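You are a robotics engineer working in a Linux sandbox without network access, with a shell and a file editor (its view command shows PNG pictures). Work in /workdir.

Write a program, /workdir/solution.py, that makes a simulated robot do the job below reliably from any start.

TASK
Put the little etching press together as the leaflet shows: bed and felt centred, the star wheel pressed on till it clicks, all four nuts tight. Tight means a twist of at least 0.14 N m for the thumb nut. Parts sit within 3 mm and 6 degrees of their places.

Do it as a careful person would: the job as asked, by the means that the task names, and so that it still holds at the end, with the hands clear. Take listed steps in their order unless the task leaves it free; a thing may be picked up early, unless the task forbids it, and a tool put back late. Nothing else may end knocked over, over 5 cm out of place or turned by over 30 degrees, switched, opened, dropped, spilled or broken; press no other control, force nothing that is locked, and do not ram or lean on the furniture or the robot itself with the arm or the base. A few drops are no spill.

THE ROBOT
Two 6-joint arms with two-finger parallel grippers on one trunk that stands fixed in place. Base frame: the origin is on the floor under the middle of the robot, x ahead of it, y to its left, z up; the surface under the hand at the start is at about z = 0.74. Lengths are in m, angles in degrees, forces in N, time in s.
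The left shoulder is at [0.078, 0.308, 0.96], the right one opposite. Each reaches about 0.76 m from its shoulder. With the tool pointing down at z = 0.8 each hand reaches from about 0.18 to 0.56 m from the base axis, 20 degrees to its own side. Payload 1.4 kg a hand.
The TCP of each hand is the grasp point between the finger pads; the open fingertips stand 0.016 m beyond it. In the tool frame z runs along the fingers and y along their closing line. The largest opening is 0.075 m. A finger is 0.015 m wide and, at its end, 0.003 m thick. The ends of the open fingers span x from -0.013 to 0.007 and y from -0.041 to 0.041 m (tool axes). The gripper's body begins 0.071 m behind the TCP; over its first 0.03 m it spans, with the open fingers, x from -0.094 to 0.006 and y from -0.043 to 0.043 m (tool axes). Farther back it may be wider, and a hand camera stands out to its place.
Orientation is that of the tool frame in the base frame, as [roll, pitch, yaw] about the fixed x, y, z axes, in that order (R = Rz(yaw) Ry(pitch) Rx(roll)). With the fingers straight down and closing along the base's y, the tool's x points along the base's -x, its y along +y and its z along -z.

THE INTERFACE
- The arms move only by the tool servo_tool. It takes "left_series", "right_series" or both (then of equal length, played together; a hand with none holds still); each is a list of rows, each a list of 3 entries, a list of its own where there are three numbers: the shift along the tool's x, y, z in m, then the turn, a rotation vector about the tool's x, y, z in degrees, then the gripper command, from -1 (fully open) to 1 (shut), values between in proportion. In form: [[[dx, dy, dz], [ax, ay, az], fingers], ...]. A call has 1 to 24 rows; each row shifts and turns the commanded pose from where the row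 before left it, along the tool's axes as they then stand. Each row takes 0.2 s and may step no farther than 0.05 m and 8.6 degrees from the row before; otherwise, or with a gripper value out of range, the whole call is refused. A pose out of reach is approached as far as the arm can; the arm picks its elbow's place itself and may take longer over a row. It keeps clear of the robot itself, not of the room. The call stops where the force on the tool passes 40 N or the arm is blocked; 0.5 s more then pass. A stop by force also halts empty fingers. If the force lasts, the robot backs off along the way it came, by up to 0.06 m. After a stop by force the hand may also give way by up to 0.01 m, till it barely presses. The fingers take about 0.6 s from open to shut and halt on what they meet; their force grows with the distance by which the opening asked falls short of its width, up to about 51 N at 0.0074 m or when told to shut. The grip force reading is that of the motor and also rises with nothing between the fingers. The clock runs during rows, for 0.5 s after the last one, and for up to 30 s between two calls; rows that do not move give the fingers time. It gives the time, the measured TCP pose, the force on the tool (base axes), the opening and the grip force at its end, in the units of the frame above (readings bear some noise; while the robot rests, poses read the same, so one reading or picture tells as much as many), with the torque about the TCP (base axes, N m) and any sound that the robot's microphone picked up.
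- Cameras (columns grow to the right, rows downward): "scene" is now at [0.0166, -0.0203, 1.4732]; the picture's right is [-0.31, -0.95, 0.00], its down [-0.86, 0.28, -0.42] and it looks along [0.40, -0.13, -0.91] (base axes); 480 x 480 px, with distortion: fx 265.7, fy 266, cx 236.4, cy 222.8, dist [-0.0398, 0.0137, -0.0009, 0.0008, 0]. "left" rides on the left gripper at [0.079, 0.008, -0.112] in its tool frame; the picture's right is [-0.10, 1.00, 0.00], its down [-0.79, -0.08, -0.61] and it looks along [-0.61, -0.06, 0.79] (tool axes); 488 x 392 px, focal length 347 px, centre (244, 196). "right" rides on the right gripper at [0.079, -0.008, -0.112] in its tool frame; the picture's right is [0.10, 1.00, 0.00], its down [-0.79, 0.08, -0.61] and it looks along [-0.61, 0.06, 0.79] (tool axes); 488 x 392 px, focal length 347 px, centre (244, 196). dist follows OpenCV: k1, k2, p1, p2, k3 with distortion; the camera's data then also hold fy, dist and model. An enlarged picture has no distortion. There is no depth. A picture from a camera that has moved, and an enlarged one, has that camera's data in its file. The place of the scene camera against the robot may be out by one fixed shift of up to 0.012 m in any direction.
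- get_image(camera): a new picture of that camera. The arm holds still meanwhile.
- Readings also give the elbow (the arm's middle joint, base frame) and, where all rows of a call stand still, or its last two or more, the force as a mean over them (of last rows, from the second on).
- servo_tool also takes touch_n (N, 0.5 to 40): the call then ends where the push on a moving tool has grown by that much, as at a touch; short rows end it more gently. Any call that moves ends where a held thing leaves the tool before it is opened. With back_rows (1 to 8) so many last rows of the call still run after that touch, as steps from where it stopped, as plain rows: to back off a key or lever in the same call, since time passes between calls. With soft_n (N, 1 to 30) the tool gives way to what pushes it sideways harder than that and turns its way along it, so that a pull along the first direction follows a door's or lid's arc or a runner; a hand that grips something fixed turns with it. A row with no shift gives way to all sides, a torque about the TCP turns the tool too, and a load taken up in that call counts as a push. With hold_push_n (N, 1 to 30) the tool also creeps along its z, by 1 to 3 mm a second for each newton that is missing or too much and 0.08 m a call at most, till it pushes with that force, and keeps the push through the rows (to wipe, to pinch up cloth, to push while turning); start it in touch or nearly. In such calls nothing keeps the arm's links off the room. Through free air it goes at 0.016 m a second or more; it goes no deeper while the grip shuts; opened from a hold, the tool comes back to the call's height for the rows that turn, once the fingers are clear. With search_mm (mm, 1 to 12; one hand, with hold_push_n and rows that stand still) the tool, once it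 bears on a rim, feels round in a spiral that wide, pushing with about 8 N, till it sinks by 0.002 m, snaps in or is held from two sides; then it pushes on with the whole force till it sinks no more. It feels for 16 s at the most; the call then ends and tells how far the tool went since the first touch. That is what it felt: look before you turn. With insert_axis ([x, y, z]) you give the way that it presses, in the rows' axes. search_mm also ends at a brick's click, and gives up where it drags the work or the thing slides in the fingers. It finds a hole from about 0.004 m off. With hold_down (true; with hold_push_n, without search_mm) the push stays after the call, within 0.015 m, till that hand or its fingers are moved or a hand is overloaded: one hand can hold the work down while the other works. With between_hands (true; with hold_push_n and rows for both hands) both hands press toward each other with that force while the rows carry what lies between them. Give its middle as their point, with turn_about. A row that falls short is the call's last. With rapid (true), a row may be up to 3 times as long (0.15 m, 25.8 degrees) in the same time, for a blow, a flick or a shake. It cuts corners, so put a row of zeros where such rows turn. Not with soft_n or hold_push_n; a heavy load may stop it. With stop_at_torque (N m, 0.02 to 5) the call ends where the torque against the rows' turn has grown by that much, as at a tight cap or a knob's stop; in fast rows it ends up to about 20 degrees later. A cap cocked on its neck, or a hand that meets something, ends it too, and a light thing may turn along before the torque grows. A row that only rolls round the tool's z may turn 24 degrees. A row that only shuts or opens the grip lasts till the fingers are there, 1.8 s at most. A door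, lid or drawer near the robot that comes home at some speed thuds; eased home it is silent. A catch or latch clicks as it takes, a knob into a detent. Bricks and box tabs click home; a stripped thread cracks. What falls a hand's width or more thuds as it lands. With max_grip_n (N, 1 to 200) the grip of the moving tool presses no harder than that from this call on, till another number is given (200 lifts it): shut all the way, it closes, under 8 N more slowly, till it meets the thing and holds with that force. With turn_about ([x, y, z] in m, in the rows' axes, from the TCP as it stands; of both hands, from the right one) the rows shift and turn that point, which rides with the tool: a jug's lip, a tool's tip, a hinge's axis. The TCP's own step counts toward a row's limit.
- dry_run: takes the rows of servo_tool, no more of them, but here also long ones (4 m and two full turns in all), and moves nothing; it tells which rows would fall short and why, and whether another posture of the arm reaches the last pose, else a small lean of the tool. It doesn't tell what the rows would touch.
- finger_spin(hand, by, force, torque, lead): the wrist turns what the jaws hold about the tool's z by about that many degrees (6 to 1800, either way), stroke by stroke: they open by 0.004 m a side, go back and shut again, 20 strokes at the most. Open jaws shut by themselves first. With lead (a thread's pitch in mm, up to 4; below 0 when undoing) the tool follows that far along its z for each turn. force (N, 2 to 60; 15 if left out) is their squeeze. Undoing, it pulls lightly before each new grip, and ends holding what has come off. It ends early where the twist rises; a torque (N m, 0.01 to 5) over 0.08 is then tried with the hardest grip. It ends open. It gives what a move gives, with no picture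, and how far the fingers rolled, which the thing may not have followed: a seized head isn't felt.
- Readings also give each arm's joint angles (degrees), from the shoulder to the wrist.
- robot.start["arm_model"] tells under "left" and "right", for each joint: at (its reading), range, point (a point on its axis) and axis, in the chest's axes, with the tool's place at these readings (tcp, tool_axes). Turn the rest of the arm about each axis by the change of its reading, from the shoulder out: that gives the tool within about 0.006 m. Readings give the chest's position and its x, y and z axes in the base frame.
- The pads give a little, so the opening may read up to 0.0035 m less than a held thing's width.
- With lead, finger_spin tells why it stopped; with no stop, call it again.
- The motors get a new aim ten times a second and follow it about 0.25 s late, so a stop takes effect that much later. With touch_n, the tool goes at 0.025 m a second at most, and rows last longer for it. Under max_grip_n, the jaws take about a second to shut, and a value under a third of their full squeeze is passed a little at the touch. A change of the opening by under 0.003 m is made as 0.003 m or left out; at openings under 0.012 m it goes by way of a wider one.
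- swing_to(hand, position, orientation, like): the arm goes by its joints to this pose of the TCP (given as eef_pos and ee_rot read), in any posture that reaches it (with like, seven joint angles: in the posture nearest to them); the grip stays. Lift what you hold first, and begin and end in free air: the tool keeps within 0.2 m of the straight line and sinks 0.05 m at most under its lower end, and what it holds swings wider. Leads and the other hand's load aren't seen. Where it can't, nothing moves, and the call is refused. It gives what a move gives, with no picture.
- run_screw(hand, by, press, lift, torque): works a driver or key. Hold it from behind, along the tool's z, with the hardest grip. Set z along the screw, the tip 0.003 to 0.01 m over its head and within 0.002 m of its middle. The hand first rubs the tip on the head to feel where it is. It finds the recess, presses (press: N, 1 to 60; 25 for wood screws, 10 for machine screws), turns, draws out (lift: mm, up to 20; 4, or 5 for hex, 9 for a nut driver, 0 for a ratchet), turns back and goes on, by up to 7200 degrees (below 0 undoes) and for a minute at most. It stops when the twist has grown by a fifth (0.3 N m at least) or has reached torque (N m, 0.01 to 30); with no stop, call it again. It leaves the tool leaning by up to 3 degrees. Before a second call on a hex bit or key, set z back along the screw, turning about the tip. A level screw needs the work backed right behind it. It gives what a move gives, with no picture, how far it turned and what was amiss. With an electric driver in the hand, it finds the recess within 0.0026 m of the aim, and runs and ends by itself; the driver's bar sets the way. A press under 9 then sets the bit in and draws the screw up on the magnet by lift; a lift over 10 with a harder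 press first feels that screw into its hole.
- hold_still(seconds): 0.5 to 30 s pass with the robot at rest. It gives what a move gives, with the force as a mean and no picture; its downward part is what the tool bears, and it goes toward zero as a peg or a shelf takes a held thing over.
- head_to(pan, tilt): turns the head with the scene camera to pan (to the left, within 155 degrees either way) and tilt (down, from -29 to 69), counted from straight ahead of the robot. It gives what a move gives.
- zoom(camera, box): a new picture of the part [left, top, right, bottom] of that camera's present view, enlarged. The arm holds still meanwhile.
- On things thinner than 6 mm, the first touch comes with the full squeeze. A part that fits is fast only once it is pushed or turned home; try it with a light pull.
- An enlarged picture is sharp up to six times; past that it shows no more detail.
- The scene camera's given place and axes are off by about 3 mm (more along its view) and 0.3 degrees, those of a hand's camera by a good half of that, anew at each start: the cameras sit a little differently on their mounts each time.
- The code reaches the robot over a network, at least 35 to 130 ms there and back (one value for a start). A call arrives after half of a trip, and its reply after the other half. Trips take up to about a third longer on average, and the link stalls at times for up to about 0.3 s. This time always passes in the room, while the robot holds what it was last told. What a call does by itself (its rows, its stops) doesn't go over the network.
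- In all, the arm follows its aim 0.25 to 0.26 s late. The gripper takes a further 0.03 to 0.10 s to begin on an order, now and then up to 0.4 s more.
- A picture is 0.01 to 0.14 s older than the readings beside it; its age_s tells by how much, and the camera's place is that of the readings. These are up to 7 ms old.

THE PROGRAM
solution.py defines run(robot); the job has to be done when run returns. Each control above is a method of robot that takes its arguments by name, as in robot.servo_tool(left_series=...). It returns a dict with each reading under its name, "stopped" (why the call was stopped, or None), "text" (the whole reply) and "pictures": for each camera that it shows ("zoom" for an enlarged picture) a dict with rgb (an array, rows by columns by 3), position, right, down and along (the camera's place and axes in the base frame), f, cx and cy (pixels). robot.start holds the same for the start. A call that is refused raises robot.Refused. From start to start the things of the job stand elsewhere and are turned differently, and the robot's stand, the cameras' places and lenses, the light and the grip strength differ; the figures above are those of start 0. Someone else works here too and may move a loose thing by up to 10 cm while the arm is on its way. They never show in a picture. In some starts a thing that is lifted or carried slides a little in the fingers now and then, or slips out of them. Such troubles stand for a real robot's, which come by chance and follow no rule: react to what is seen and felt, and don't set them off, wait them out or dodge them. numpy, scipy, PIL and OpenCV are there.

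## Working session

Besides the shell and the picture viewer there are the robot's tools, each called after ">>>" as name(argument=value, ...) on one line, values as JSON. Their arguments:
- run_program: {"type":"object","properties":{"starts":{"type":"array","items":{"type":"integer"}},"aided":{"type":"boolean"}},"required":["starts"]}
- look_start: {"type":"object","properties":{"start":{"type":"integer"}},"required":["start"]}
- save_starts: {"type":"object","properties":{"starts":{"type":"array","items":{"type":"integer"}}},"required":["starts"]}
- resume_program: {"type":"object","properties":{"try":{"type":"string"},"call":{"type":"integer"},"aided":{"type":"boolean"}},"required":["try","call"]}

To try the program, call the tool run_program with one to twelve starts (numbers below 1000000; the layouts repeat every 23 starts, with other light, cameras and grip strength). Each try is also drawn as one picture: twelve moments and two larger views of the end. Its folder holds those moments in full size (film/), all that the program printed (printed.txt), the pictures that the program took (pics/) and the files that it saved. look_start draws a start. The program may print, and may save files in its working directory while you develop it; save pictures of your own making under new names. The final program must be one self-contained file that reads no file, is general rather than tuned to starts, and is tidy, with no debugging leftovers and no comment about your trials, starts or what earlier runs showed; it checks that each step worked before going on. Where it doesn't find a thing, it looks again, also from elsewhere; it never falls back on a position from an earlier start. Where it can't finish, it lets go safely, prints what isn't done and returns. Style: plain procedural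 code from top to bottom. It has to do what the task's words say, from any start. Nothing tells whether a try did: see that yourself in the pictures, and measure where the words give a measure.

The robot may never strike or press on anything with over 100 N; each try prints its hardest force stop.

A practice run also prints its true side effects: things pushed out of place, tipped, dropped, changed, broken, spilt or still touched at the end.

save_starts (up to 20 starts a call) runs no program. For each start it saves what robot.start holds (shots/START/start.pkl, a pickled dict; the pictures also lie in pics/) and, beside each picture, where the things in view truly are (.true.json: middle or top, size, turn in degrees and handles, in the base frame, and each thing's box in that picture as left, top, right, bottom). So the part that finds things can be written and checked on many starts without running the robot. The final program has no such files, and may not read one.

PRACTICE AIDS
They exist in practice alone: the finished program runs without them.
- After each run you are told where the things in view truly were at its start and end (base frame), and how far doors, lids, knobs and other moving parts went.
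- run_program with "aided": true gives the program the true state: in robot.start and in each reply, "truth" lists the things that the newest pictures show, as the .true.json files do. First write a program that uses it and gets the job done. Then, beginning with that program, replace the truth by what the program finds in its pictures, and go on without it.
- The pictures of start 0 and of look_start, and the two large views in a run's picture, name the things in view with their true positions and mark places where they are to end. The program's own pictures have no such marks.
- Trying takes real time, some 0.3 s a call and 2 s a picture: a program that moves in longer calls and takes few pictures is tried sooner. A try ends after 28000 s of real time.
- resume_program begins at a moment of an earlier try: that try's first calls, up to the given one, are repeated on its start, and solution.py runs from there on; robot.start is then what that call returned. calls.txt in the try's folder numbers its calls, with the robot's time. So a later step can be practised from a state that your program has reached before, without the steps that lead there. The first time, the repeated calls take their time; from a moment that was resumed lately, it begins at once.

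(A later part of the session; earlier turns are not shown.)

```bash
cd /workdir && ls && wc -l src/*.py dev/*.py && cat build.py && cat src/10_geometry.py src/20_parts.py
```

```text
build.py
dev
mont.py
pics
runs
shots
solution.py
src
start0
   213 src/10_geometry.py
   112 src/20_parts.py
    63 src/30_arm.py
   178 src/40_filter.py
   230 src/50_vision.py
   321 src/55_find.py
   220 src/60_motion.py
   127 src/65_survey.py
   222 src/70_grasp.py
   140 src/72_stance.py
   107 src/75_skills.py
    71 dev/aid.py
    79 dev/basic.py
    18 dev/cal1.py
    19 dev/cal2.py
    29 dev/cal3.py
    13 dev/cal4.py
    22 dev/cal5.py
    32 dev/col.py
    26 dev/col2.py
    24 dev/det.py
    21 dev/det2.py
    42 dev/geo1.py
    45 dev/geo2.py
    17 dev/insp.py
    17 dev/kin0.py
  1933 dev/lib.py
    30 dev/off.py
    37 dev/pfit.py
    40 dev/plan.py
    17 dev/plan2.py
    10 dev/t.py
   114 dev/vis0.py
    18 dev/x_base.py
    18 dev/x_cal.py
    17 dev/x_capture.py
    14 dev/x_fine.py
    16 dev/x_inspect.py
    19 dev/x_nut.py
  4691 total
import sys,glob,re
src=''.join(open(f).read() for f in sorted(glob.glob('/workdir/src/*.py')))
open('/workdir/dev/lib.py','w').write(src)
if len(sys.argv)>1:
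    src+='\n\nimport sys;sys.path.insert(0,"/workdir/dev")\n'+open('/workdir/dev/aid.py').read()+'\n'+open(sys.argv[1]).read()
open('/workdir/solution.py','w').write(src)
print(len(src.split('\n')),'lines')
"""Put the little etching press together.

Every part has a model made of convex pieces. The models' edges are fitted to the pictures, and one Kalman
filter keeps the poses of all parts together with the errors of both arms and of all cameras. Grasps and paths
are planned against the same models. Lengths are in mm and angles in degrees, except in the calls to the robot.
"""
import functools
import itertools

import cv2
import numpy as np
from scipy.spatial import ConvexHull
from scipy.spatial.transform import Rotation

cv2.setNumThreads(1)
RAD = np.pi / 180
X, Y, Z = np.eye(3)


class Record:
    """Just some named values."""

    def __init__(self, **values):
        self.__dict__.update(values)


class Trouble(Exception):
    """A step did not work out."""


# ---------------------------------------------------------------- poses

def norm(v):
    return np.linalg.norm(v, axis=-1)


def unit(v):
    v = np.asarray(v, float)
    return v / np.maximum(norm(v), 1e-12)[..., None]


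def shift(v):
    """The pose (or poses) of a pure translation."""
    v = np.asarray(v, float)
    T = np.zeros(v.shape[:-1] + (4, 4)) + np.eye(4)
    T[..., :3, 3] = v
    return T


def turn(axis, angle=1.0):
    """The pose (or poses) of a pure rotation by the rotation vector axis * angle."""
    v = np.asarray(angle, float)[..., None] * np.asarray(axis, float)
    T = shift(np.zeros(v.shape))
    T[..., :3, :3] = Rotation.from_rotvec(v.reshape(-1, 3), degrees=True).as_matrix().reshape(v.shape + (3,))
    return T


def frame(origin, x, y, z):
    T = shift(origin + 0 * x + 0 * y + 0 * z)
    T[..., :3, 0], T[..., :3, 1], T[..., :3, 2] = x, y, z
    return T


def inverse(T):
    back = np.zeros(T.shape) + np.eye(4)
    back[..., :3, :3] = np.swapaxes(T[..., :3, :3], -1, -2)
    back[..., :3, 3:] = -back[..., :3, :3] @ T[..., :3, 3:]
    return back


def apply(T, points):
    """Points (n by 3) carried by a pose, or by each of many poses."""
    return points @ np.swapaxes(T[..., :3, :3], -1, -2) + T[..., None, :3, 3]


def spot(T, point=(0, 0, 0)):
    """Where a point given in a frame lies."""
    return T[..., :3, :3] @ np.asarray(point, float) + T[..., :3, 3]


def nudge(T, step):
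    """A pose shifted by step[:3] and turned about its own origin by step[3:], both in the outer axes."""
    moved = turn(step[..., 3:]) @ T
    moved[..., :3, 3] = T[..., :3, 3] + step[..., :3]
    return moved


def between(A, B):
    """The step that nudges pose A to pose B."""
    rotation = Rotation.from_matrix(B[..., :3, :3] @ np.swapaxes(A[..., :3, :3], -1, -2))
    return np.concatenate([B[..., :3, 3] - A[..., :3, 3], rotation.as_rotvec(degrees=True)], axis=-1)


def angle_between(a, b):
    return np.arccos(np.clip((unit(a) * unit(b)).sum(-1), -1, 1)) / RAD


def swing(a, b):
    """The shortest rotation vector that takes direction a to direction b."""
    return unit(np.cross(a, b)) * angle_between(a, b)[..., None]


def across(d):
    """Two unit vectors at right angles to d."""
    a = unit(np.cross(d, Z if abs(d[2]) < 0.9 else X))
    return a, np.cross(d, a)


# ---------------------------------------------------------------- shapes

def prism(outline, low, high, axis=2):
    order = ([2, 0, 1], [0, 2, 1], [0, 1, 2])[axis]
    A, B = (np.array([[a, b, c] for a, b in outline], float)[:, order] for c in (low, high))
    return loft(A, B)


def loft(A, B):
    """The convex piece between two polygons with matching corners."""
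    A, B = np.asarray(A, float), np.asarray(B, float)
    lines = [(P[i - 1], P[i]) for P in (A, B) for i in range(len(P))] + list(zip(A, B))
    return dict(lines=lines, ribs=lines, corners=np.r_[A, B])


def box(x0, x1, y0, y1, z0, z1):
    return prism([(x0, y0), (x1, y0), (x1, y1), (x0, y1)], z0, z1)


def circle(centre, axis, radius, count):
    """Points round a circle, and its tangents there."""
    a, b = across(axis)
    t = np.arange(count)[:, None] * 2 * np.pi / count
    return centre + radius * (a * np.cos(t) + b * np.sin(t)), b * np.cos(t) - a * np.sin(t)


def rod(a, b, radius):
    a, b = np.array(a, float), np.array(b, float)
    axis, count = unit(b - a), 6 if radius < 5 else 12
    A, B = (circle(end, axis, radius, count)[0] for end in (a, b))
    return dict(rods=[(a, b, radius)], rings=[(a, axis, radius), (b, axis, radius)], corners=np.r_[A, B],
                ribs=list(zip(A, B))[::2 if radius < 8 else 1])


def ring(centre, axis, radius):
    """The rim of a hole."""
    return dict(rings=[(np.array(centre, float), axis, radius)])


def ball(centre, radius):
    centre = np.array(centre, float)
    return dict(balls=[(centre, radius)], corners=np.concatenate([circle(centre, d, radius, 8)[0] for d in (X, Y, Z)]))


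def along(a, b, step):
    count = max(1, round(norm(b - a) / step))
    return a + (b - a) * ((np.arange(count) + 0.5) / count)[:, None]


def make_shape(pieces, step=1.0):
    """Gather what is needed to draw a shape's edges (sampled every step) and to measure distances to it."""
    def gather(key):
        return [item for piece in pieces for item in piece.get(key, [])]

    edges = [(along(a, b, step), unit(b - a)) for a, b in gather('lines')]
    edges += [circle(c, d, r, max(10, round(2 * np.pi * r / step))) for c, d, r in gather('rings')]
    hulls = [ConvexHull(piece['corners']).equations for piece in pieces if 'corners' in piece]
    hulls = [planes[np.unique(planes.round(4) + 0, axis=0, return_index=True)[1]] for planes in hulls]
    corners = np.unique(np.array(gather('corners')).round(3), axis=0)
    probes = np.concatenate([corners] + [along(a, b, 5) for a, b in gather('ribs')])
    return Record(points=np.concatenate([p for p, _ in edges]), step=step,
                  tangents=np.concatenate([d + 0 * p for p, d in edges]), rods=gather('rods'), balls=gather('balls'),
                  hulls=hulls, planes=np.concatenate(hulls), starts=np.cumsum([0] + [len(h) for h in hulls[:-1]]),
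                  solids=[piece['corners'] for piece in pieces if 'corners' in piece], corners=corners,
                  probes=probes, low=corners.min(0), high=corners.max(0), radius=norm(corners).max())


def outline(shape, eye):
    """Points and tangents of all edges of a shape, with the contours of its round pieces as seen from eye."""
    points, tangents = [shape.points], [shape.tangents]
    for a, b, radius in shape.rods:
        axis = unit(b - a)
        to_eye = eye - a - axis * ((eye - a) @ axis)
        k, out = min(radius / max(norm(to_eye), 1e-6), 0.99), unit(to_eye)
        for side in (1, -1):
            offset = radius * (out * k + side * np.cross(axis, out) * np.sqrt(1 - k * k))
            points.append(along(a, b, shape.step) + offset)
            tangents.append(axis + 0 * points[-1])
    for centre, radius in shape.balls:
        p, t = circle(centre, unit(eye - centre), radius, round(2 * np.pi * radius / shape.step))
        points.append(p)
        tangents.append(t)
    return np.concatenate(points), np.concatenate(tangents)


def hidden(shape, points, eye, slack=0.12):
    """Whether the shape, shrunk by slack, lies between eye and each point."""
    planes = shape.planes
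    at_eye = planes[:, :3] @ eye + planes[:, 3] + slack
    fall = at_eye - (points @ planes[:, :3].T + planes[:, 3] + slack)
    cut = at_eye / np.where(np.abs(fall) < 1e-9, 1e-9, fall)
    entering = fall > -1e-9
    enter = np.maximum.reduceat(np.where(entering, cut, 0), shape.starts, axis=1)
    leave = np.minimum.reduceat(np.where(entering, 1, cut), shape.starts, axis=1)
    return (np.maximum(enter, 0) < np.minimum(leave, 1)).any(1)


def gap(shape, points, most=30.0):
    """The distance of points from a shape (below 0 inside it), up to most."""
    result = np.full(points.shape[:-1], most)
    near = ((points > shape.low - most) & (points < shape.high + most)).all(-1)
    if near.any():
        close = points[near].T
        result[near] = np.min([(h[:, :3] @ close + h[:, 3:]).max(0) for h in shape.hulls], axis=0).clip(max=most)
    return result


# ---------------------------------------------------------------- the parts

TABLE = 740.0
BOARD = 9.0
SLEEPER = 8.0
FEET = 4.0
ROD_TOP = 151.0
SIGNS = (1, -1)
RODS = [(28 * sx, 38 * sy) for sx in SIGNS for sy in SIGNS]


def base_pieces():
    """Origin under the middle of the plate, which stands on feet; the red mark is on the side of -y."""
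    pieces = [box(-104.5, 104.5, -50.2, 50.2, 0, 12), box(-30, 30, -52, -50.2, 2.5, 10.5)]
    pieces += [dict(corners=box(-98, 98, -46, 46, -FEET, 0)['corners'])]
    pieces += [rod([x, y, 12], [x, y, ROD_TOP - 0.5], 2.73) for x, y in RODS]
    for x, y in itertools.product((78, -78), (35, -35)):
        pieces.append(box(x - 8.5, x + 8.5, y - 4.9, y + 4.9, 12, 58.5))
        for s in SIGNS:
            prong = [(x + s * 3.5, 58.5), (x + s * 8.5, 58.5), (x + s * 8.5, 68), (x + s * 5.5, 68), (x + s * 3.5, 65)]
            pieces.append(prism(prong, y - 4.9, y + 4.9, axis=1))
    return pieces


def cheek_pieces():
    pieces = [box(-6.5, 6.5, -8, 8, 0, 35)]
    for s in SIGNS:
        column = [(s * 6.5, 0), (s * 39, 0), (s * 39, 112), (s * 8.5, 112), (s * 6.5, 109)]
        pieces += [prism(column, -8, 8, axis=1), ring([s * 28, 0, 112], Z, 3.4), ring([s * 28, 0, 0], Z, 3.4)]
    return pieces


def roller_pieces(*lengths):
    return [rod([0, a, 0], [0, b, 0], radius) for a, b, radius in lengths]


def wheel_pieces():
    """Origin at the mouth of the hub's hole."""
    pieces = [rod([0, 0, 0], [0, 0, 32], 11)]
    for d in (X, Y, -X, -Y):
        pieces += [rod(10.7 * d + 16 * Z, 41 * d + 16 * Z, 3), ball(46 * d + 16 * Z, 6)]
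    return pieces


def block_pieces():
    return [box(-6, 6, -8, 8, -14, 14), box(-10, 10, 8.7, 11.5, -4, 14), box(-10, 10, -11.5, -8.7, -4, 14)]


def bridge_pieces():
    return [box(-39, 39, -8, 8, -5, 5)] + [ring([x, 0, z], Z, 3.4) for x in (28, -28) for z in (5, -5)]


def nut_pieces():
    """A twelve-sided head over a round collar."""
    corners = [(12 * np.cos(a), 12 * np.sin(a)) for a in np.arange(12) * 30 * RAD]
    head = prism(corners, -3, 7)
    head.update(lines=head['lines'][:24], rods=[(-3 * Z, 7 * Z, 11.85)])
    return [head, rod(-7 * Z, -3 * Z, 7), ring([0, 0, 7], Z, 3.1), ring([0, 0, -7], Z, 3.1)]


SHAPES = dict(
    base=make_shape(base_pieces(), 2),
    cheek=make_shape(cheek_pieces(), 1.5),
    guide=make_shape(roller_pieces((-29, 29, 7), (-41, -29, 3), (29, 41, 3))),
    drive=make_shape(roller_pieces((-29, 29, 15), (-58, -29, 6), (29, 47, 6), (-70, -58, 4))),
    wheel=make_shape(wheel_pieces()),
    bed=make_shape([box(-100, 100, -28, 28, -5, 5)], 1.5),
    felt=make_shape([box(-70, 70, -27, 27, -2.5, 2.5)], 1.5),
    top=make_shape(roller_pieces((-29, 29, 15), (-47, -29, 6), (29, 47, 6))),
    block=make_shape(block_pieces(), 0.7),
    bridge=make_shape(bridge_pieces()),
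    nut=make_shape(nut_pieces(), 0.7))

SWEPT_WHEEL = make_shape([rod([0, 0, 0], [0, 0, 32], 11), rod([0, 0, 10], [0, 0, 22], 53)], 20)
PLATE = [box(-105, 105, -52, 52, -3, 70), box(-42, 42, -52, 52, 0, 156)]
FOOTPRINTS = [make_shape(PLATE, 50), make_shape(PLATE + [box(-22, 22, -82, -52, 1, 105), box(-53, 53, -90, -52, 12, 95)], 50)]

# The places of the parts in the frame of the base.
SEATS = dict(
    cheek=[shift([0, y, 12]) for y in (38, -38)],
    guide=[shift([x, 0, 61]) for x in (78, -78)],
    drive=[shift([0, 0, 53])],
    wheel=[shift([0, -58, 53]) @ turn(X, 90)],
    bed=[shift([0, 0, 73])],
    felt=[shift([0, 0, 80.5])],
    top=[shift([0, 0, 98])],
    block=[shift([0, y, 118]) for y in (38, -38)],
    bridge=[shift([0, y, 137]) for y in (38, -38)],
    nut=[shift([x, y, 149]) for x, y in RODS])

# Height of a finger along the tool's z, its extent in x there and its thickness.
FINGER = [(16, -5, 7, 3), (6, -14, 7.4, 5.5), (-12, -27, 8, 10.5), (-30, -42, 9, 17), (-44, -60, 9.5, 22),
          (-55, -94, 10, 30), (-68, -94, 10, 30)]
WIDEST = 75.0
PINCH = np.array([-2, 0, 8.])


@functools.cache
def gripper_shape(opening, with_camera=True):
    """The gripper in the tool's frame, for an opening in whole mm."""
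    pieces = [box(-94, 19, -50, 50, -88, -68), box(-88, -68, -15, 15, -109, -88),
              rod([-44, 0, -88], [-44, 0, -200], 31)]
    if with_camera:
        pieces += [box(-13, 80, -14, 14, -128, -108), box(72, 107, -26, 26, -141, -115)]
    for s in SIGNS:
        inner = s * opening / 2
        slices = [[(x0, inner, z), (x1, inner, z), (x1, inner + s * t, z), (x0, inner + s * t, z)]
                  for z, x0, x1, t in FINGER]
        pieces += [loft(a, b) for a, b in zip(slices, slices[1:])]
    return make_shape(pieces, 20)
```

```bash
cd /workdir && cat src/30_arm.py src/40_filter.py
```

```text
# ---------------------------------------------------------------- the arms' geometry

SHOULDER = np.array([60, 300, 960.])
UPPER_ARM, FOREARM, WRIST, HAND = 264, np.array([-60, 0, 245.]), 74, np.array([44, 0, 166.2])
STRAIGHT = np.arctan2(-FOREARM[0], FOREARM[2]) / RAD
LOWEST = np.array([-100, -88, STRAIGHT, -88, -88, -118])
HIGHEST = np.array([100, 118, 175, 88, 88, 118])
JOINT_AXES = np.array([Z, Y, Y, Y, X, Z])


def links(arm, u):
    """The frames of the six joints and of the tool for joint angles u."""
    offsets = [SHOULDER * [1, arm.side, 1], 20 * X, UPPER_ARM * Z, FOREARM, WRIST * Z, 0 * Z]
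    T, frames = np.eye(4), []
    for j, offset in enumerate(offsets):
        T = T @ shift(offset) @ turn(JOINT_AXES[j], u[..., j])
        frames.append(T)
    return frames + [T @ shift(HAND)]


def forward(arm, u):
    return links(arm, u)[-1]


def solve(arm, T):
    """The joint angles for tool poses; the elbow's angle falls below STRAIGHT where the pose is too far."""
    w = spot(T, -HAND) - SHOULDER * [1, arm.side, 1]
    heading = np.arctan2(w[..., 1], w[..., 0]) / RAD
    M = turn(Z, -heading) @ T
    pitch = np.arctan2(M[..., 0, 2], M[..., 2, 2])
    out = np.hypot(w[..., 0], w[..., 1]) - 20 - WRIST * np.sin(pitch)
    up = w[..., 2] - WRIST * np.cos(pitch)
    forearm = norm(FOREARM)
    cosine = (out ** 2 + up ** 2 - UPPER_ARM ** 2 - forearm ** 2) / (2 * UPPER_ARM * forearm)
    bend = np.arccos(np.clip(cosine, -1, 1))
    shoulder = (np.arctan2(out, up) - np.arctan2(forearm * np.sin(bend), UPPER_ARM + forearm * np.cos(bend))) / RAD
    elbow = STRAIGHT + bend / RAD - 100 * np.maximum(cosine - 1, 0)
    return np.stack([heading, shoulder, elbow, (pitch / RAD - shoulder - elbow + 180) % 360 - 180,
                     np.arcsin(np.clip(-M[..., 1, 2], -1, 1)) / RAD, np.arctan2(M[..., 1, 0], M[..., 1, 1]) / RAD], -1)


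def gravity_load(arm, u):
    """Roughly the torque (N m) that the arm's own weight puts on each joint."""
    frames = links(arm, u)
    at = [spot(T) for T in frames]
    weights = [(1, 12, (at[1] + at[2]) / 2), (2, 9, (at[2] + at[3]) / 2), (3, 4.5, spot(frames[3], [-40, 0, 52])),
               (4, 4, at[4]), (5, 6.5, spot(frames[6], [-44, 0, -90]))]
    torques = [sum((np.cross(centre - at[j], -weight * Z) * (frames[j][..., :3, :3] @ JOINT_AXES[j])).sum(-1)
                   for link, weight, centre in weights if link >= j) for j in range(6)]
    return np.stack(torques, -1) / 1000


LIMBS = [(1, make_shape([rod([0, 0, -60], [0, 0, UPPER_ARM + 30], 48)], 50)),
         (2, make_shape([rod([-50, 0, -20], FOREARM + 30 * Z, 48)], 50)),
         (3, make_shape([rod([-25, 0, -30], [-25, 0, WRIST + 25], 52)], 50))]


def limbs(arm, u):
    """The shapes of the upper arm, forearm and wrist, with their poses."""
    frames = links(arm, u)
    return [(shape, frames[j]) for j, shape in LIMBS]


# ---------------------------------------------------------------- what is known, and how well

world = Record(robot=None, cov=np.zeros((0, 0)), bodies=[], parts=[], fixtures=[], boards=[], arms=[], scene=None,
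               base=None, table=None)

USUAL_LOAD = np.array([0, 9, 5, 0.4, 0, 0])
PLAY = np.array([0.17, 0.06, 0.04, 0.05, 0.1, 0.08])
WANDER = np.array([0.05, 0.07, 0.07, 0.1, 0.1, 0.1])


def claim(sigmas):
    """Add unknowns with these standard deviations to the filter and return their indices."""
    count = len(world.cov)
    world.cov = np.pad(world.cov, (0, len(sigmas)))
    world.cov[count:, count:] = np.diag(np.square(sigmas))
    return slice(count, count + len(sigmas))


def six(mm, degrees):
    """Standard deviations of a pose; each argument is one number, or a pair for level and upright."""
    return np.concatenate([np.broadcast_to(v, 2)[[0, 0, 1]] for v in (mm, degrees)]).astype(float)


def add_body(T, sigmas, on=None, **more):
    """A rigid body with pose T in the frame of what it is on: an arm, another body or (None) the room."""
    body = Record(T=T, on=on, slot=claim(sigmas), **more)
    world.bodies.append(body)
    return body


def is_arm(thing):
    return hasattr(thing, 'side')


def error_terms(arm, u, play):
    """A joint is off by a constant, by its sag, by its play and by a wandering rest: the four factors."""
    return np.stack([1 + 0 * u, gravity_load(arm, u) - USUAL_LOAD, play + 0 * u, 1 + 0 * u], axis=-2)


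def joint_error(arm, u, play=0):
    return (error_terms(arm, u, play) * arm.error).sum(-2)


def true_joints(arm):
    return arm.read + joint_error(arm, arm.read, arm.play)


def where(thing):
    """The pose of a body, or of an arm's tool, in the room."""
    if thing is None:
        return np.eye(4)
    return thing.tool if is_arm(thing) else where(thing.on) @ thing.T


def both(R):
    return np.kron(np.eye(2), R[:3, :3])


def lever(offset):
    """How a point at an offset shifts and turns with a nudge."""
    L = np.eye(6)
    L[:3, 3:] = np.cross(np.eye(3), offset).T * RAD
    return L


def sway(thing, point):
    """How a point riding on a thing shifts and turns with each unknown of the filter."""
    J = np.zeros((6, len(world.cov)))
    if thing is None:
        return J
    if is_arm(thing):
        frames = links(thing, true_joints(thing))
        axes = [T[:3, :3] @ axis for T, axis in zip(frames, JOINT_AXES)]
        screws = np.array([np.r_[np.cross(a, point - spot(T)) * RAD, a] for T, a in zip(frames, axes)]).T
        J[:, thing.slot] = np.hstack([screws * term for term in error_terms(thing, thing.read, thing.play)])
        return J
    J[:, thing.slot] = lever(point - spot(where(thing))) @ both(where(thing.on))
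    return J + sway(thing.on, point)


def absorb(H, information, pull):
    """Kalman update with a measurement of H @ unknowns, given by its information matrix and vector."""
    cross = world.cov @ H.T
    gain = cross @ np.linalg.inv(np.eye(len(H)) + information @ H @ cross)
    change = gain @ pull
    world.cov = world.cov - gain @ information @ cross.T
    world.cov = (world.cov + world.cov.T) / 2
    for body in world.bodies:
        body.T = nudge(body.T, change[body.slot])
    for arm in world.arms:
        arm.error += change[arm.slot].reshape(4, 6)
        arm.tool = forward(arm, true_joints(arm))


def spread(body, sigmas):
    """The covariance of a body's pose if it shifts, and turns about its middle or the fingers, by sigmas."""
    pivot = PINCH if is_arm(body.on) else spot(body.T, (body.shape.low + body.shape.high) / 2)
    L = lever(spot(body.T) - pivot) * sigmas
    return L @ L.T


def assume(body, T, sigmas):
    """Take it as measured that a body has the pose T on what it is on."""
    information = np.linalg.inv(spread(body, sigmas))
    absorb(np.eye(len(world.cov))[body.slot], information, information @ between(body.T, T))


def loosen(body, sigmas):
    """Allow for the body having moved."""
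    world.cov[body.slot, body.slot] += spread(body, sigmas)


def attach(body, holder):
    """From now on the body rides on holder."""
    T = where(body)
    F = both(where(holder)).T @ (sway(body, spot(T)) - sway(holder, spot(T)))
    rows = F @ world.cov
    rows[:, body.slot] = rows @ F.T
    world.cov[body.slot, :], world.cov[:, body.slot] = rows, rows.T
    body.T, body.on = inverse(where(holder)) @ T, holder


def restart(body, T, sigmas, holder=None):
    """Forget where a body was, and begin anew from a pose in the room."""
    world.cov[body.slot, :] = world.cov[:, body.slot] = 0
    body.T, body.on = inverse(where(holder)) @ T, holder
    loosen(body, sigmas)


def note_joints(arm, u):
    """Follow the arm to new joint readings."""
    change = u - arm.read
    play = np.clip(arm.play + change / PLAY, -1, 1)
    keep = np.exp(-np.abs(change).max() / 25)
    rest = slice(arm.slot.stop - 6, arm.slot.stop)
    world.cov[rest, :] *= keep
    world.cov[:, rest] *= keep
    world.cov[rest, rest] += np.diag((1 - keep ** 2) * WANDER ** 2 + (0.15 * PLAY * (play - arm.play)) ** 2)
    arm.error[3] *= keep
    arm.read, arm.play = u, play
    arm.tool = forward(arm, true_joints(arm))


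def tool_reading(reply, arm):
    T = shift(np.array(reply[arm.name + '_eef_pos']) * 1000)
    T[:3, :3] = Rotation.from_euler('xyz', reply[arm.name + '_ee_rot'], degrees=True).as_matrix()
    return T


def camera_reading(picture):
    U, _, V = np.linalg.svd(np.c_[picture['right'], picture['down'], picture['along']])
    return frame(np.array(picture['position']) * 1000, *(U @ V).T)


def add_camera(name, picture, T, sigmas, on=None):
    height, width = picture['rgb'].shape[:2]
    return add_body(T, sigmas, on, name=name, given=T, size=np.array([width, height]), f=picture['f'],
                    centre=np.array([picture['cx'], picture['cy']]), barrel=picture.get('dist', [0, 0])[:2])


def wake(robot):
    """Set up the arms and cameras from the first readings."""
    world.robot = robot
    pictures = robot.start['pictures']
    world.scene = add_camera('scene', pictures['scene'], camera_reading(pictures['scene']), six(7, 0.4))
    for name, side in (('left', 1), ('right', -1)):
        sigmas = np.r_[2, 2.5, 2, 3, 1.5, 2.5, 0, 0.25, 0.25, 0.3, 0.3, 0.3, 0.04 + 0 * PLAY, WANDER]
        arm = Record(name=name, side=side, slot=claim(sigmas), error=np.zeros((4, 6)), play=np.zeros(6), load=None,
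                     opening=robot.start[name + '_opening'] * 1000, fingers=-1.0, force=np.zeros(3))
        arm.error[2] = -PLAY
        arm.aim = tool_reading(robot.start, arm)
        arm.read = solve(arm, arm.aim)
        arm.tool = arm.aim
        arm.camera = add_camera(name, pictures[name], inverse(arm.aim) @ camera_reading(pictures[name]),
                                six(1.5, 0.25), arm)
        world.arms.append(arm)
```

```bash
cd /workdir && cat src/50_vision.py
```

```text
# ---------------------------------------------------------------- fitting models to pictures

NOTHING = Record(score=0.0, amount=0.0, surprise=0.0)


def pixels(view, points):
    """Where points given in the camera's frame lie in a view."""
    return points[..., :2] / np.maximum(points[..., 2:], 1) * view.f + view.centre


def make_view(camera, rgb, f, centre):
    return Record(camera=camera, rgb=rgb, f=f, centre=np.array(centre), size=np.array(rgb.shape[1::-1]),
                  smooth=cv2.GaussianBlur(rgb.astype(np.float32), (0, 0), 0.8))


def zoom(camera, low, high, most=6):
    """An enlarged view of at least this box of the camera's picture."""
    share = np.clip(((high - low) / camera.size).max(), 1 / most, 1)
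    half = camera.size * share / 2
    middle = np.clip((low + high) / 2, half, camera.size - half)
    box_ = np.r_[middle - half, middle + half].clip(0, np.tile(camera.size, 2))
    picture = world.robot.zoom(camera=camera.name, box=box_.tolist())['pictures']['zoom']
    if camera.on is not None:
        note_joints(camera.on, solve(camera.on, camera_reading(picture) @ inverse(camera.given)))
    return make_view(camera, picture['rgb'], picture['f'], (picture['cx'], picture['cy']))


def plain_pixels(camera, points):
    """Where points of the room lie in a camera's own picture, with the lens's distortion."""
    seen = apply(inverse(where(camera)), points)
    flat = (seen[:, :2] / np.maximum(seen[:, 2:], 1)).clip(-1.2, 1.2)
    r2 = (flat ** 2).sum(1, keepdims=True)
    return flat * (1 + camera.barrel[0] * r2 + camera.barrel[1] * r2 ** 2) * camera.f + camera.centre


def zoom_on(camera, points, margin=8.0):
    """An enlarged view of points of the room, with a margin in mm around them."""
    uv = plain_pixels(camera, points)
    pad = margin * camera.f / norm(points - spot(where(camera))).min()
    return zoom(camera, (uv.min(0) - pad).clip(0, camera.size), (uv.max(0) + pad).clip(0, camera.size),
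                6 if camera.on is None else 4)


def screens(part, view):
    """All that may hide a part from a camera: shapes, their poses and how much to shrink them by."""
    things = [(board.shape, where(board), 2.5) for board in world.boards]
    things += [(body.shape, where(body), 0.12) for body in world.parts if body is not part and body.found]
    things += [(gripper_shape(round(arm.opening), arm is not view.camera.on), arm.tool, -0.6) for arm in world.arms]
    return things + [(limb, T, 0) for arm in world.arms for limb, T in limbs(arm, true_joints(arm))]


def in_sight(points, eye, things):
    """Which points of the room none of the things hides from eye."""
    clear = np.ones(len(points), bool)
    if not len(points):
        return clear
    middle = points.mean(0)
    spread, way = norm(points - middle).max(), unit(middle - eye)
    for shape, T, slack in things:
        centre = spot(T, (shape.low + shape.high) / 2) - eye
        off = norm(centre - way * np.clip(centre @ way, 0, norm(middle - eye)))
        if off < spread + norm(shape.high - shape.low) / 2 and clear.any():
            back = inverse(T)
            clear[clear] = ~hidden(shape, apply(back, points[clear]), spot(back, eye), slack)
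    return clear


def edge_samples(shape, T, view, C, things):
    """The visible edge points of a shape at T from a camera at C, with their pixels, normals and weights."""
    eye = spot(inverse(T), spot(C))
    points, tangents = outline(shape, eye)
    M = inverse(C) @ T
    seen = apply(M, points)
    uv = pixels(view, seen)
    keep = np.flatnonzero((seen[:, 2] > 20) & ((uv > 3) & (uv < view.size - 4)).all(1))
    keep = keep[~hidden(shape, points[keep], eye)]
    keep = keep[in_sight(apply(T, points[keep]), spot(C), things)]
    way = (pixels(view, apply(M, points[keep] + 0.1 * tangents[keep])) - uv[keep]) * 10
    return Record(points=points[keep], uv=uv[keep], normals=unit(way)[:, ::-1] * [-1, 1],
                  weights=np.minimum(1, norm(way) * shape.step / 3))


def edge_slopes(samples, T, view, C):
    """How far each sample moves along its normal for a nudge of the shape."""
    room = apply(T, samples.points)
    seen = apply(inverse(C), room)
    slope = np.c_[samples.normals, -(samples.normals * seen[:, :2]).sum(1) / seen[:, 2]] * view.f / seen[:, 2:]
    slope = slope @ C[:3, :3].T
    return np.c_[slope, np.cross(room - spot(T), slope) * RAD], pixels(view, seen)


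def nearby_edges(view, samples, reach):
    """The four strongest edges of the picture along each sample's normal: their offsets and strengths (0 to 1)."""
    steps = np.arange(-reach - 2, reach + 3, dtype=np.float32)
    profile = 0
    for aside in (-1.5, 0, 1.5):
        start = samples.uv - 0.5 + samples.normals[:, ::-1] * [aside, -aside]
        grid = (start[:, None] + samples.normals[:, None] * steps[:, None]).astype(np.float32)
        profile = profile + cv2.remap(view.smooth, grid, None, cv2.INTER_LINEAR, borderMode=cv2.BORDER_REPLICATE)
    slope = norm(profile[:, 2:] - profile[:, :-2]) / 6
    a, b, c = slope[:, :-2], slope[:, 1:-1], slope[:, 2:]
    peaks = np.where((b > a) & (b >= c), b, 0)
    offsets = (steps[2:-2] + 0.5 * (a - c) / np.minimum(a - 2 * b + c, -1e-6)) * (peaks > 0)
    best = np.argsort(-peaks, axis=1)[:, :4]
    peaks = np.take_along_axis(peaks, best, 1)
    return np.take_along_axis(offsets, best, 1), peaks ** 2 / (peaks ** 2 + 4.0 ** 2)


def likely_shifts(view, samples, reach, count):
    """The shifts (pixels) within reach at which the samples lie best on edges of their own direction."""
    low = (samples.uv.min(0) - reach - 4).clip(0).astype(int) // 2 * 2
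    high = np.minimum(samples.uv.max(0) + reach + 4, view.size).astype(int) // 2 * 2
    small = cv2.resize(view.smooth[low[1]:high[1], low[0]:high[0]], None, fx=0.5, fy=0.5, interpolation=cv2.INTER_AREA)
    gx, gy = cv2.Sobel(small, -1, 1, 0) / 8, cv2.Sobel(small, -1, 0, 1) / 8
    r = int(reach / 2)
    bins = np.round(np.arctan2(samples.normals[:, 1], samples.normals[:, 0]) / np.pi * 8).astype(int) % 8
    cells = np.round((samples.uv - low) / 2 - 0.5).astype(int)
    votes = np.zeros((2 * r + 1, 2 * r + 1), np.float32)
    for b in np.unique(bins):
        c, s = np.cos(b * np.pi / 8), np.sin(b * np.pi / 8)
        head_on, aside = ((gx * c + gy * s) ** 2).sum(2), ((gy * c - gx * s) ** 2).sum(2)
        match = cv2.GaussianBlur((head_on / (head_on + 4 * aside + 25)).astype(np.float32), (0, 0), 1)
        match = cv2.copyMakeBorder(match, r, r + 2, r, r + 2, cv2.BORDER_CONSTANT, value=0.1)
        for (u, v), weight in zip(cells[bins == b], samples.weights[bins == b]):
            votes += weight * match[v:v + 2 * r + 1, u:u + 2 * r + 1]
    peaks = np.argwhere(votes == cv2.dilate(votes, np.ones((5, 5), np.uint8)))
    return (peaks[np.argsort(-votes[tuple(peaks.T)])[:count], ::-1] - r) * 2.0


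def settle(shape, T, step, view, C, things, prior, doubt):
    """Refine the nudge that lays a shape on the picture's edges, from about doubt pixels off."""
    stages = [(20, (8, 6, 4, 3)), (10, (3, 2.5, 2, 1.5)), (5, (1.5, 1, 1, 0.8))]
    for reach, widths in stages[0 if doubt > 3.5 else 1:]:
        samples = edge_samples(shape, nudge(T, step), view, C, things)
        if samples.weights.sum() < 8:
            return NOTHING
        offsets, strengths = nearby_edges(view, samples, reach)
        for width in np.repeat(widths, 2):
            J, uv = edge_slopes(samples, nudge(T, step), view, C)
            misses = offsets - ((uv - samples.uv) * samples.normals).sum(1, keepdims=True)
            shares = strengths * np.exp(-0.5 * (misses / width) ** 2)
            shares /= shares.sum(1, keepdims=True) + 0.15
            information = J.T @ (J * (shares.sum(1) * samples.weights / width ** 2)[:, None])
            pull = J.T @ ((shares * misses).sum(1) * samples.weights / width ** 2) + information @ step
            step = np.linalg.solve(information + prior, pull)
    amount = samples.weights.sum()
    return Record(score=shares.sum(1) @ samples.weights / amount, amount=amount, step=step, information=information,
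                  pull=pull, surprise=np.sqrt(step @ prior @ step), T=nudge(T, step))


def fit(shape, T, cov, view, things, tries=3):
    """The best fit of a shape expected at T with the covariance cov; its score runs from 0 to about 0.85."""
    C = where(view.camera)
    samples = edge_samples(shape, T, view, C, things)
    if samples.weights.sum() < 8:
        return NOTHING
    cov = cov + 1e-4 * np.eye(6)
    prior = np.linalg.inv(cov)
    J = edge_slopes(samples, T, view, C)[0]
    doubt = np.sqrt(np.percentile(((J @ cov) * J).sum(1), 90))
    starts = [np.zeros(6)]
    if doubt > 3.5:
        shifts = likely_shifts(view, samples, min(3 * doubt, 150), tries)
        starts = [np.linalg.solve(J.T @ J / 100 + prior, J.T @ (samples.normals @ s) / 100) for s in shifts]
    fits = [settle(shape, T, step, view, C, things, prior, doubt) for step in starts]
    return max(fits, key=lambda found: found.score and found.score - 0.002 * found.surprise ** 2)


def relative_sway(thing, camera, point):
    return sway(thing, point) - sway(camera, point)


def learn(part, view, found):
    """Update the filter with a fit; say whether the change was small enough to be taken at its word."""
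    T, C = where(part), where(view.camera)
    way = spot(T, (part.shape.low + part.shape.high) / 2) - spot(C)
    rough = 0.1 * max(norm(found.step[3:]), norm(found.step[:3]) / 5) * (view.camera.on is not None)
    rough *= rough > 0.2
    blur = 0.08 + 0.0005 * norm(way)
    floor = np.diag(six(blur + 4 * rough, 0.1 + 25 * blur / part.shape.radius + rough) ** 2)
    floor[:3, :3] += np.outer(way, way) * (0.004 + 1.2 * blur / part.shape.radius) ** 2
    damp = np.linalg.inv(np.eye(6) + found.information @ floor)
    absorb(relative_sway(part, view.camera, spot(T)), damp @ found.information, damp @ found.pull)
    return not rough


def try_fit(part, view, extra=np.zeros(6)):
    """Fit a part where it is expected, with extra standard deviations allowed for its pose."""
    T = where(part)
    H = relative_sway(part, view.camera, spot(T))
    R = both(where(part.on))
    return fit(part.shape, T, H @ world.cov @ H.T + R @ spread(part, extra) @ R.T, view, screens(part, view))


def slack_of(part):
    """How much a part may have moved unnoticed."""
    if part.on is None and part is world.base:
        return six((5, 0.01), (0.01, 4))
    return six(3, 8) if is_arm(part.on) else six((6, 1.5), (2, 8)) if part.on is None else six(2.5, 4)


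def sight(part, view, least=0.5):
    """Fit a part to a view and, if it is there or has moved just a little, learn from it."""
    found = try_fit(part, view)
    if found.amount and (found.score < 0.74 or found.surprise > 3.5):
        slack = slack_of(part)
        moved = try_fit(part, view, slack)
        if moved.score > max(least + 0.08, found.score + (0.05 if found.surprise < 3.5 else -0.01)):
            loosen(part, slack)
            found = moved
    part.last = found
    if found.score < least or found.surprise > 6:
        return False
    for _ in range(2):
        if found.score < least or learn(part, view, found):
            break
        found = try_fit(part, view)
    return True


def look(camera, parts, points=None, margin=8.0):
    """Take an enlarged picture of some parts (or of the points given) and return those that were seen in it."""
    if points is None:
        points = np.concatenate([apply(where(part), part.shape.corners) for part in parts])
    H = relative_sway(parts[0], camera, points.mean(0))
    view = zoom_on(camera, points, margin + 2 * np.sqrt(np.diag(H @ world.cov @ H.T)[:3].max()))
    world.view = view
    return [part for part in parts if sight(part, view)]
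```

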